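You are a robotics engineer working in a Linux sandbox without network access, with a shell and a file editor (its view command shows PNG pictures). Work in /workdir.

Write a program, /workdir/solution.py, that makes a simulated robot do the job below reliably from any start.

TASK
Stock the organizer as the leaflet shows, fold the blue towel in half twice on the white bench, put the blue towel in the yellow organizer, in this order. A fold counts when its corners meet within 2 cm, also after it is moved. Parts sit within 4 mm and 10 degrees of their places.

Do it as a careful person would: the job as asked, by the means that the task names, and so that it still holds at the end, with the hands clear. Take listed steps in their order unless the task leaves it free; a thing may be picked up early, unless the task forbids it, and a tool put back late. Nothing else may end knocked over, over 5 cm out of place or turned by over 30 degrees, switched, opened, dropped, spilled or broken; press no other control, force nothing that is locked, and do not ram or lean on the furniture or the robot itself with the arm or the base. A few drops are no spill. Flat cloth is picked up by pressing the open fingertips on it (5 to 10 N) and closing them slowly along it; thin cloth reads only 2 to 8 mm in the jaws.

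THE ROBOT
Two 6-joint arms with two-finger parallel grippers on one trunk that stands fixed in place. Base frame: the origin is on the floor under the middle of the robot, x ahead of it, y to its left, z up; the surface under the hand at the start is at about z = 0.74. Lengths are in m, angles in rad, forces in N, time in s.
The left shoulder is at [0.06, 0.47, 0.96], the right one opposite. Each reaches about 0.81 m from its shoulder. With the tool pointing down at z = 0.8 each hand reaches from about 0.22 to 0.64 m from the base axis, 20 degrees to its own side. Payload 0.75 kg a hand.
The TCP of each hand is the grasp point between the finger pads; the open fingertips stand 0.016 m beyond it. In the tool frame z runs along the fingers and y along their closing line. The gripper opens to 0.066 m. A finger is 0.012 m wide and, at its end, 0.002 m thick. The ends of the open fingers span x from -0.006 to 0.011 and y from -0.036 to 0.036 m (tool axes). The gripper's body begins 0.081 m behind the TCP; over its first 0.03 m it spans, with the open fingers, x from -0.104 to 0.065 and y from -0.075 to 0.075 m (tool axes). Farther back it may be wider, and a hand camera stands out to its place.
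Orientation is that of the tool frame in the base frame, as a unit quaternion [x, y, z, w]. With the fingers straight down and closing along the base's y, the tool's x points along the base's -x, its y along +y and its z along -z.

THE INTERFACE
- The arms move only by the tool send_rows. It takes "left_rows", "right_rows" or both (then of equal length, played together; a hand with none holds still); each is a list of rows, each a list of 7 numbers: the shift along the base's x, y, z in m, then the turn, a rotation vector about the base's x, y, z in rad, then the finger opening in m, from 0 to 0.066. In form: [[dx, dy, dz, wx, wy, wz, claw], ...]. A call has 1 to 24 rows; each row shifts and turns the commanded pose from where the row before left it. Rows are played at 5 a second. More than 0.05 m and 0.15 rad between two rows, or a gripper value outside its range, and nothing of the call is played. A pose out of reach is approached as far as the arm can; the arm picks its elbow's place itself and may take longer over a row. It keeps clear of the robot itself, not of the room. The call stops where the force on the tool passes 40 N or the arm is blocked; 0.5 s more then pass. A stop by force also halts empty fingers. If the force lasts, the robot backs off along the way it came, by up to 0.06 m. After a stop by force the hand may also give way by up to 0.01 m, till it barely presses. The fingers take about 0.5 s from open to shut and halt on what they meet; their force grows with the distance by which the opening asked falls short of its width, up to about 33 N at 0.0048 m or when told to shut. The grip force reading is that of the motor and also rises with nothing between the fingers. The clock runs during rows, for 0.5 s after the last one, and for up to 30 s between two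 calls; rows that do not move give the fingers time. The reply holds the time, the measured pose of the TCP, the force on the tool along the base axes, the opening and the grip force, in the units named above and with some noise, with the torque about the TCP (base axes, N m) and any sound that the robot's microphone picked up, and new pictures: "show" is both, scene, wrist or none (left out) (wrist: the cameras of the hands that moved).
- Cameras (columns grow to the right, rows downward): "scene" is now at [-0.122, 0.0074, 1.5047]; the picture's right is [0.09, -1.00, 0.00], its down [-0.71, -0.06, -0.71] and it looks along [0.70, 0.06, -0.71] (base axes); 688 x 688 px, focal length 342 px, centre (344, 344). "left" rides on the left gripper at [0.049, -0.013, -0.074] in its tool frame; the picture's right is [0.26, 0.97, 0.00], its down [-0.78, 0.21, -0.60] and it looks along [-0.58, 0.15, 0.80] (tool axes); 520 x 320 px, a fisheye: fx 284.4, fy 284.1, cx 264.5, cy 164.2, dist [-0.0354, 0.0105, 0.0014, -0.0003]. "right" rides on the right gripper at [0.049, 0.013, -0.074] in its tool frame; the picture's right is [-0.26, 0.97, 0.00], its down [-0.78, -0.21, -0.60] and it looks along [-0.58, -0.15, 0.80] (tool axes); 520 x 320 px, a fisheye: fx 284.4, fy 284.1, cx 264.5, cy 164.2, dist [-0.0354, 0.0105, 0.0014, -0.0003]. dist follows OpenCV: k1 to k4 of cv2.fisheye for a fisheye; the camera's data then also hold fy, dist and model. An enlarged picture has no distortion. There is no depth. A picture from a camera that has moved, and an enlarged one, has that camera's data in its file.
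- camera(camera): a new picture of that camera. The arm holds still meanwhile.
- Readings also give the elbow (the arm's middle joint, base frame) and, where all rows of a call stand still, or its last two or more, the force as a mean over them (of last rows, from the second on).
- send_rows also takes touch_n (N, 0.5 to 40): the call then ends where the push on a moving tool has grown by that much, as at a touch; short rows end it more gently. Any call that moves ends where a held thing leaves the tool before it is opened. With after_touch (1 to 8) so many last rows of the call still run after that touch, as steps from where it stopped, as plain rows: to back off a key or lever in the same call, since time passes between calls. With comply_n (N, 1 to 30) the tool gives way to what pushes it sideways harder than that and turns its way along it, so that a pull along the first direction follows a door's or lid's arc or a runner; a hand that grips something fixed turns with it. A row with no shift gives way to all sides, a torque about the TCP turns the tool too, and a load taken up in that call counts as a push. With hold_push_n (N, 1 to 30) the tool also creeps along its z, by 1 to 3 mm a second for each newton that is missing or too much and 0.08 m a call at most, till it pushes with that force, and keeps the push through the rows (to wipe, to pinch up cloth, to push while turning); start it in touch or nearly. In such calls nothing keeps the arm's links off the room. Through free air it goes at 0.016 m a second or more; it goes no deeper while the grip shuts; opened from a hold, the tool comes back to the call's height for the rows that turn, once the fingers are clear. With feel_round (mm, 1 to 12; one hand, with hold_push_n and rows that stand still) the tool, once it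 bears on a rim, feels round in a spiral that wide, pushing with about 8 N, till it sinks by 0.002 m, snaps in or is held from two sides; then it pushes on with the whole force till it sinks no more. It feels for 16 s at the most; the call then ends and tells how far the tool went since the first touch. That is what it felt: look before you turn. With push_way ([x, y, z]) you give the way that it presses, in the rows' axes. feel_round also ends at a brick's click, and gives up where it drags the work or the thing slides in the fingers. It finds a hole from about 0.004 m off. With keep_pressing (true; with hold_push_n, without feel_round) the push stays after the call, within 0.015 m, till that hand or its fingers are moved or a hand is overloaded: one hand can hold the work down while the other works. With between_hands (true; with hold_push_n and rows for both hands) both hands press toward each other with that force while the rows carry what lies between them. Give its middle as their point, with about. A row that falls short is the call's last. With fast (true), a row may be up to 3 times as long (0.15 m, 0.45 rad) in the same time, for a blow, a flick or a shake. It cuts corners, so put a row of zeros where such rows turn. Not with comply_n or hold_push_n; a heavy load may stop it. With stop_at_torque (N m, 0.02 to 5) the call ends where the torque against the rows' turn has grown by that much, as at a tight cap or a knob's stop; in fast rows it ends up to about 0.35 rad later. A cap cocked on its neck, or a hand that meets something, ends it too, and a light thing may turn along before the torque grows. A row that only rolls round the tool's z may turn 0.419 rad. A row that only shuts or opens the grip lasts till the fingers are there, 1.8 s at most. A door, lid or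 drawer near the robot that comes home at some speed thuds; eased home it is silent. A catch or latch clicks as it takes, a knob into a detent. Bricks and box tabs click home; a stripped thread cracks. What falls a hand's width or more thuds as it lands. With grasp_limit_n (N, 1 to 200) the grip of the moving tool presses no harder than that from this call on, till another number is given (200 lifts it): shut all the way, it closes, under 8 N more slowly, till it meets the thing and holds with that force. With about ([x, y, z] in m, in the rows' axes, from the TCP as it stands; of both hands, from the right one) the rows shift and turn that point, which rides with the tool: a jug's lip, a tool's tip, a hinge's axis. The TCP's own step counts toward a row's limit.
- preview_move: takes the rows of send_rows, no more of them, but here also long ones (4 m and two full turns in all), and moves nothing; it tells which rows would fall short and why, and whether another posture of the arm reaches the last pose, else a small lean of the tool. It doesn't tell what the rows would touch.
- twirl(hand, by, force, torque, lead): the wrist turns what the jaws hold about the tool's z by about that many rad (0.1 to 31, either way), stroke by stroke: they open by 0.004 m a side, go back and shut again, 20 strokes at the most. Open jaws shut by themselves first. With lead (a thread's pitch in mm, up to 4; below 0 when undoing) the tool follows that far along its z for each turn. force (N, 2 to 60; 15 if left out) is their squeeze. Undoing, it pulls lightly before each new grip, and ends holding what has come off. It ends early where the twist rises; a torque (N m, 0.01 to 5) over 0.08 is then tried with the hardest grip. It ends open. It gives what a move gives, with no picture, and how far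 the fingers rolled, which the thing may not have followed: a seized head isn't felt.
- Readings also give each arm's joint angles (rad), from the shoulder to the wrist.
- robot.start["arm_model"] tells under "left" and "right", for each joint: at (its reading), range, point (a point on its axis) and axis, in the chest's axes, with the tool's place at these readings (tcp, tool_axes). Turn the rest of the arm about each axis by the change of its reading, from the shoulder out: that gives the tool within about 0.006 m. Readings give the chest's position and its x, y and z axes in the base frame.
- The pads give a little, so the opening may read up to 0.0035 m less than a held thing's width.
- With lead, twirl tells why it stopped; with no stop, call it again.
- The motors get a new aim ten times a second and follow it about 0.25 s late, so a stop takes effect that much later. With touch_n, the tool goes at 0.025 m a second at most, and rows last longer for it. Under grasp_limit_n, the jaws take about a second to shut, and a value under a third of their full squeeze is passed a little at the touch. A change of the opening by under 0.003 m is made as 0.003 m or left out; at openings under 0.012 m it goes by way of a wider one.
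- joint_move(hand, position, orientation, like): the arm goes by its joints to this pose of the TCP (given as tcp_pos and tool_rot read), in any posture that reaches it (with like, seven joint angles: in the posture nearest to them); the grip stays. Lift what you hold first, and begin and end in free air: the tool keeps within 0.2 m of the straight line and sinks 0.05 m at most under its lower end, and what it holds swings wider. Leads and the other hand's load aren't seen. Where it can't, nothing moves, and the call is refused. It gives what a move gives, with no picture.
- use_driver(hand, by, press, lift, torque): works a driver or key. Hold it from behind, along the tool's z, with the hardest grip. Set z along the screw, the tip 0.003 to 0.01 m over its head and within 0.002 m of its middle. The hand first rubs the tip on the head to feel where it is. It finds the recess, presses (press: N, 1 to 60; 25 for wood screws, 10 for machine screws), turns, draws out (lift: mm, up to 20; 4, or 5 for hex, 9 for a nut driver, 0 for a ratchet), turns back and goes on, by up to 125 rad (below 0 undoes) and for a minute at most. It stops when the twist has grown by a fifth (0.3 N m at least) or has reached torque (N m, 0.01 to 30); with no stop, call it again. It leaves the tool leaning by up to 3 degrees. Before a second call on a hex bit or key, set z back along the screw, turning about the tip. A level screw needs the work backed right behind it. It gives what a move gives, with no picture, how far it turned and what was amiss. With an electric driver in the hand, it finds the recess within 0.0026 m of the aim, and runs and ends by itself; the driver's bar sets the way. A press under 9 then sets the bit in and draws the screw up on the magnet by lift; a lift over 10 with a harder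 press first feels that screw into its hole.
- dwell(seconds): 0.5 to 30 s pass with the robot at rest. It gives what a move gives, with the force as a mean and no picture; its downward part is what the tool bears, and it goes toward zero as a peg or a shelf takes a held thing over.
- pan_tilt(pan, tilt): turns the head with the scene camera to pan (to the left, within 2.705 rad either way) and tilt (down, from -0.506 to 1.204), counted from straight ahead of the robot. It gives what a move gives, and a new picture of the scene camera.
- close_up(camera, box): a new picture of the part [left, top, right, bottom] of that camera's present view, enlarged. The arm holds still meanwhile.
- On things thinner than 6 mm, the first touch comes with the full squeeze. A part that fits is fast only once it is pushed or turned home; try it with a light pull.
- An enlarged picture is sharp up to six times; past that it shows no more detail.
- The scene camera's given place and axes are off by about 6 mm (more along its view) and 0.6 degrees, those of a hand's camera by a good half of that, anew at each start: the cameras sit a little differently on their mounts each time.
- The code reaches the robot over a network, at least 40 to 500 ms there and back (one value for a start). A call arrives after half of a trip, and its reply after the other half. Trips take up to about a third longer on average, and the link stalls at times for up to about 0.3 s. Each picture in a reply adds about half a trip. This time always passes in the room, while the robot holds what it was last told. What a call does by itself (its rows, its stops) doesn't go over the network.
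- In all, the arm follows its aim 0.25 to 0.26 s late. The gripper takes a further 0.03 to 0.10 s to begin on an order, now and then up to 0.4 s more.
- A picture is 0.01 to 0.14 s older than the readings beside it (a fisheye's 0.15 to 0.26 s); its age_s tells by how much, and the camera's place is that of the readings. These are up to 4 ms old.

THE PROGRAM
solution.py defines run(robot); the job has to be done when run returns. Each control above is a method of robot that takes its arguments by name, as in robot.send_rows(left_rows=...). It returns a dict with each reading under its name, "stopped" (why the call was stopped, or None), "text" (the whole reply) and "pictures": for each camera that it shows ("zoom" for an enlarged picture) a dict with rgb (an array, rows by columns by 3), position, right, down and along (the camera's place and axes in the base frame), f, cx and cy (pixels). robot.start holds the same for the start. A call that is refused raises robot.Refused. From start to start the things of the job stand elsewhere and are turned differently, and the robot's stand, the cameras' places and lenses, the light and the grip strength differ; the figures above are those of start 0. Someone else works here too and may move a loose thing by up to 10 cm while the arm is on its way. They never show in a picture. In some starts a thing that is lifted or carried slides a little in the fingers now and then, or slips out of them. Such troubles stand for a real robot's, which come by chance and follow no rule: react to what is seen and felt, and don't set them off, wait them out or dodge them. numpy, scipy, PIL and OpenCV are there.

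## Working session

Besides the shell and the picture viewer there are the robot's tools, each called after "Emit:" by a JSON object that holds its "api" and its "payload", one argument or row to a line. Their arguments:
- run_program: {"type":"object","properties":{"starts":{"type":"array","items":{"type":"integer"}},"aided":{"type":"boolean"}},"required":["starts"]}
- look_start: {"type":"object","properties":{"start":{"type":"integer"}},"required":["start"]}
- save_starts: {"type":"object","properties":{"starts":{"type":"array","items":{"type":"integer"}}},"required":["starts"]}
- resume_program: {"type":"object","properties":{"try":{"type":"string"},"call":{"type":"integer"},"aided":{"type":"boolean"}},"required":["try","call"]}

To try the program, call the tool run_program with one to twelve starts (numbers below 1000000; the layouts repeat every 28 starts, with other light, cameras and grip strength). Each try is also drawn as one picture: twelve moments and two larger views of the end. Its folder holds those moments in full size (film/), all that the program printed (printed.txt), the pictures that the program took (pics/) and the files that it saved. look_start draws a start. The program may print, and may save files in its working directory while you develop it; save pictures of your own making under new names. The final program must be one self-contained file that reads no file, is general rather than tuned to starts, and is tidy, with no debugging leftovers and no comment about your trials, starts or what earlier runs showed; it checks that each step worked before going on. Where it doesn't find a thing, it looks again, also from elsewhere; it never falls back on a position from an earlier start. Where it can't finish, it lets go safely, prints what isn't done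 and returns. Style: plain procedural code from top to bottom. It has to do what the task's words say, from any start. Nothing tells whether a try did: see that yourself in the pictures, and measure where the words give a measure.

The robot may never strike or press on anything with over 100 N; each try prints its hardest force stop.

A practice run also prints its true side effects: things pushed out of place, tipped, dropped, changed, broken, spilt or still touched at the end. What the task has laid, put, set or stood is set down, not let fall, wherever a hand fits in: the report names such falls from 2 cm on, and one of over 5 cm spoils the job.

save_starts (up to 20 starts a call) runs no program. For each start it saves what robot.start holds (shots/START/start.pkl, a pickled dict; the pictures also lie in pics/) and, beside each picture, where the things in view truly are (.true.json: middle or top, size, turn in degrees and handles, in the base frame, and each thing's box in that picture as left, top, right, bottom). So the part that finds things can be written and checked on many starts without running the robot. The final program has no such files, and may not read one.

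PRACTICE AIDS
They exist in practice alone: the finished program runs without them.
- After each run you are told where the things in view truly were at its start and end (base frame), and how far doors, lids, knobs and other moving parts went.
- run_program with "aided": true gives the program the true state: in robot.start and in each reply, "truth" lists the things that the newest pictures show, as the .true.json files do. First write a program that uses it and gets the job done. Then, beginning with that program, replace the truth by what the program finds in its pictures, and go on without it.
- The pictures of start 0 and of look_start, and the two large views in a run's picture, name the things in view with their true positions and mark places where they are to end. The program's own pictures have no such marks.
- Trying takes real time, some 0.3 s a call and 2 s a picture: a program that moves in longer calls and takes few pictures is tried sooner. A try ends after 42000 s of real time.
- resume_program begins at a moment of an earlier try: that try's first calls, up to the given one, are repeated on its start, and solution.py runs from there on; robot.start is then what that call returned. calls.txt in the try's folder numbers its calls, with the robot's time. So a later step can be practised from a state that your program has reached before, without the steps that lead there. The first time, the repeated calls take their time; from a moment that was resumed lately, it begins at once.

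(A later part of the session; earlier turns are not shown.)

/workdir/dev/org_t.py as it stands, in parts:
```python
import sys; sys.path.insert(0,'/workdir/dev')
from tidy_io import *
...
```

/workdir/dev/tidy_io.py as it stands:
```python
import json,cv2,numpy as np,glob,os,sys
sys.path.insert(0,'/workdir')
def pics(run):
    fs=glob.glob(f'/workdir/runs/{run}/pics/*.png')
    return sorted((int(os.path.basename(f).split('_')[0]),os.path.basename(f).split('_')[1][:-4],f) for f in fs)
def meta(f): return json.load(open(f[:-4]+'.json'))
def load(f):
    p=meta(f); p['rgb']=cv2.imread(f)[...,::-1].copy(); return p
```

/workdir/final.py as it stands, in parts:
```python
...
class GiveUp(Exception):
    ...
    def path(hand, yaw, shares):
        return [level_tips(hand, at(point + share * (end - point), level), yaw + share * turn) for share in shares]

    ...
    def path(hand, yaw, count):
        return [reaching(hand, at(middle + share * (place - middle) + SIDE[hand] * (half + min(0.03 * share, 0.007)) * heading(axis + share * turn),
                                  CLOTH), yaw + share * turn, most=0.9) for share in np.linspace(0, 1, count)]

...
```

View /workdir/view/a.png

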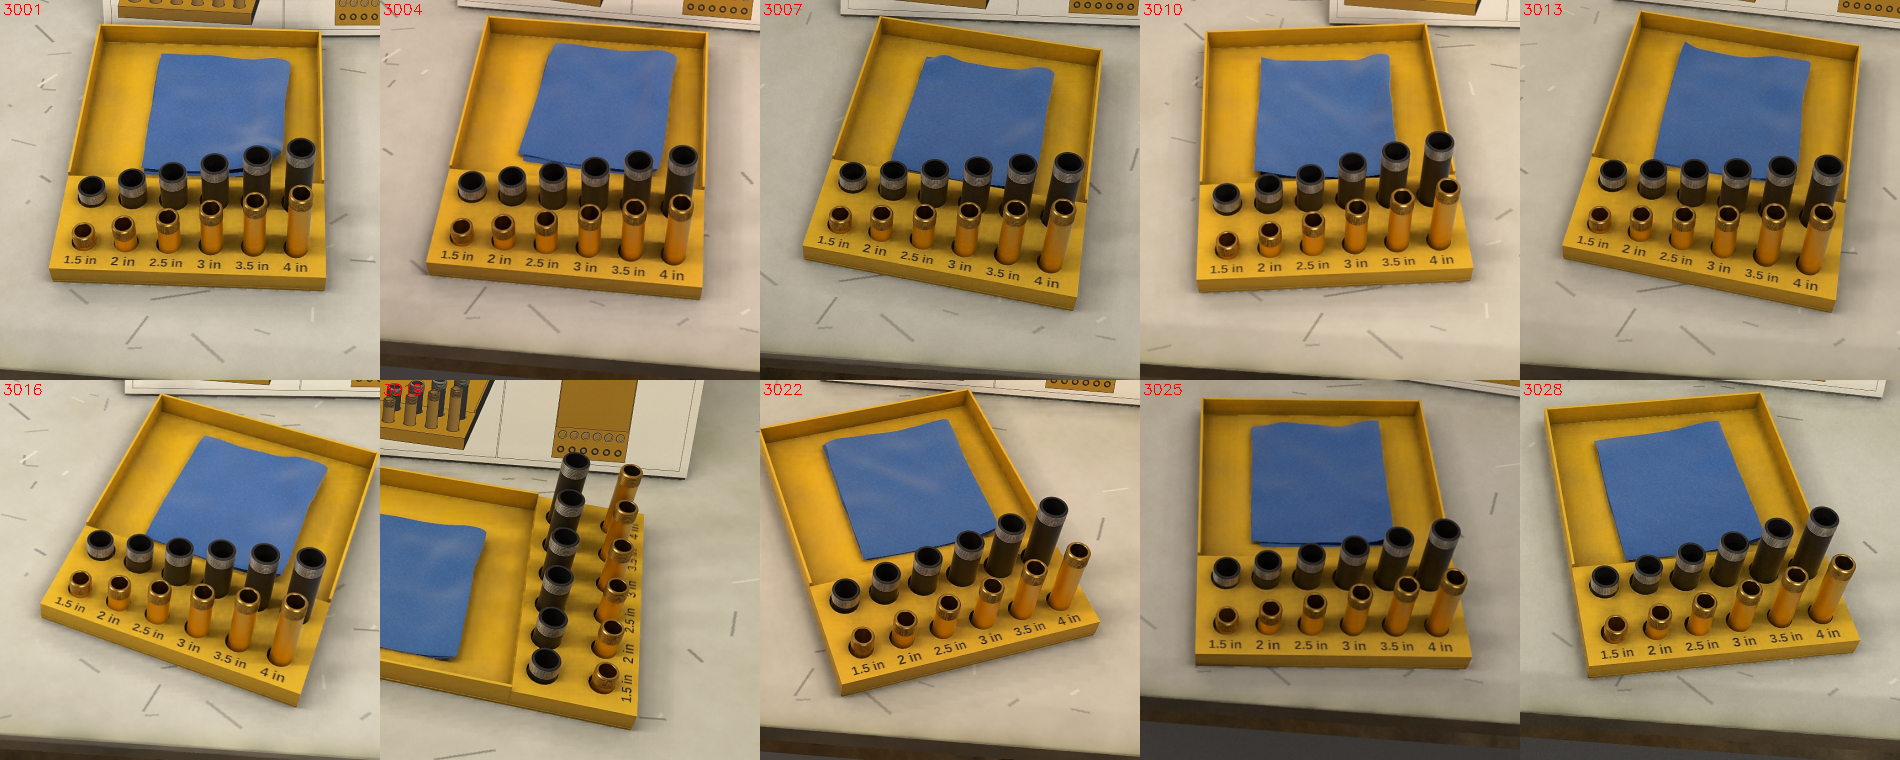

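```bash
cd /workdir; cat > /tmp/mid.py <<'E'
import sys; sys.path.insert(0,'/workdir/dev')
from tidy_io import *
rows=[]
for s,n in ((3001,295),(3004,281),(3004,295),(3004,315),(3010,426),(3013,214)):
    P={m:f for m,k,f in pics('130_start%d'%s)}; before=[m for m in sorted(P) if m<n][-3:]; ims=[]
    for m in before+[n,n+1,n+2]:
        im=cv2.resize(load(P[m])['rgb'],(320,300),interpolation=cv2.INTER_AREA)[...,::-1].copy(); cv2.putText(im,f'{s}:{m}',(2,14),0,0.5,(0,0,255),1); ims.append(im)
    rows.append(np.hstack(ims))
cv2.imwrite('/workdir/view/a.png',np.vstack(rows))
E
python3 /tmp/mid.py
```

```text
(no output)
```

View /workdir/view/a.png

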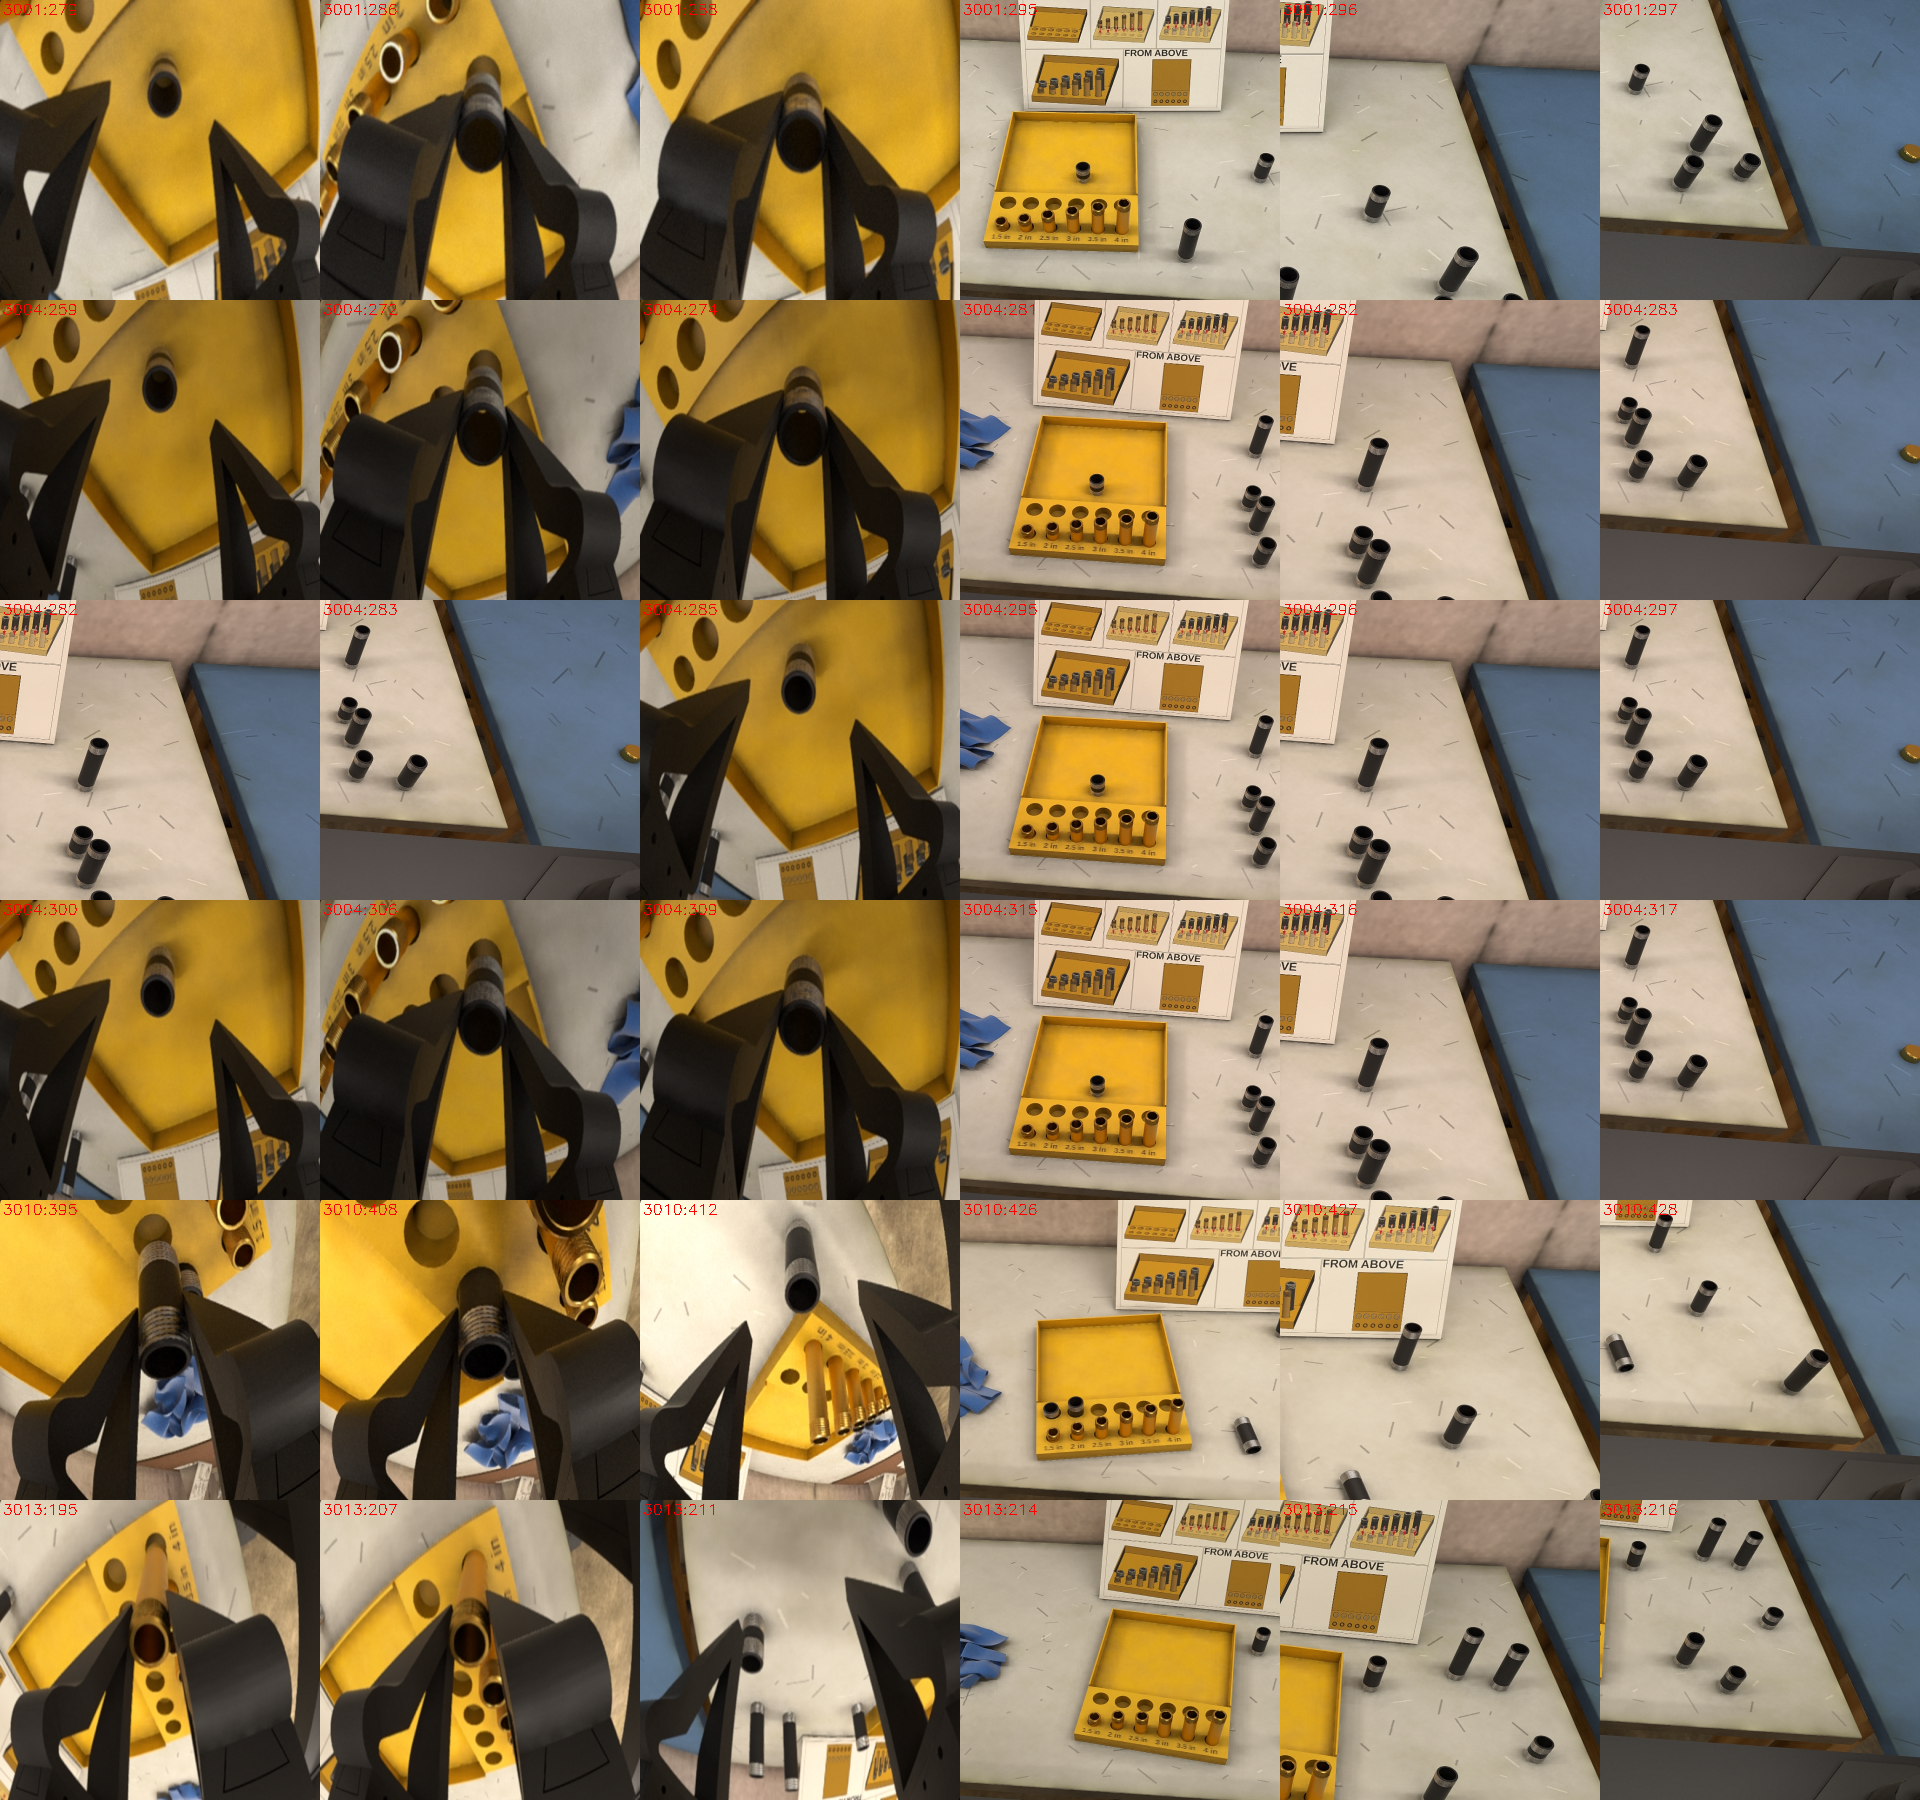

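```bash
cd /workdir; cmp solution.py runs/130_start3028/solution.py && echo identical; grep -nE "^(import|from) |open\(|pickle|truth|#dev|imwrite|print\(" solution.py; python3 - <<'E'
import sys; sys.path.insert(0,'/workdir/dev')
from tidy_io import *
for s in range(3001,3029,3):
    st=[n for n,k,f in pics('130_start%d'%s) if k=='zoom' and meta(f)['f']>3000]
    print(s,'first folds checked at both corners:',sum(n+1 in st for n in st))
E
```

```text
identical
8:import cv2
9:import numpy as np
10:from scipy.optimize import least_squares
11:from scipy.spatial import cKDTree
12:from scipy.spatial.transform import Rotation
2847:            print(f'Trouble in {step.__name__}: {trouble}')
2871:    print('Not done: ' + '; '.join(undone) + '.' if undone else 'Done.')
3001 first folds checked at both corners: 1
3004 first folds checked at both corners: 5
3007 first folds checked at both corners: 1
3010 first folds checked at both corners: 2
3013 first folds checked at both corners: 5
3016 first folds checked at both corners: 2
3019 first folds checked at both corners: 1
3022 first folds checked at both corners: 3
3025 first folds checked at both corners: 8
3028 first folds checked at both corners: 1
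```

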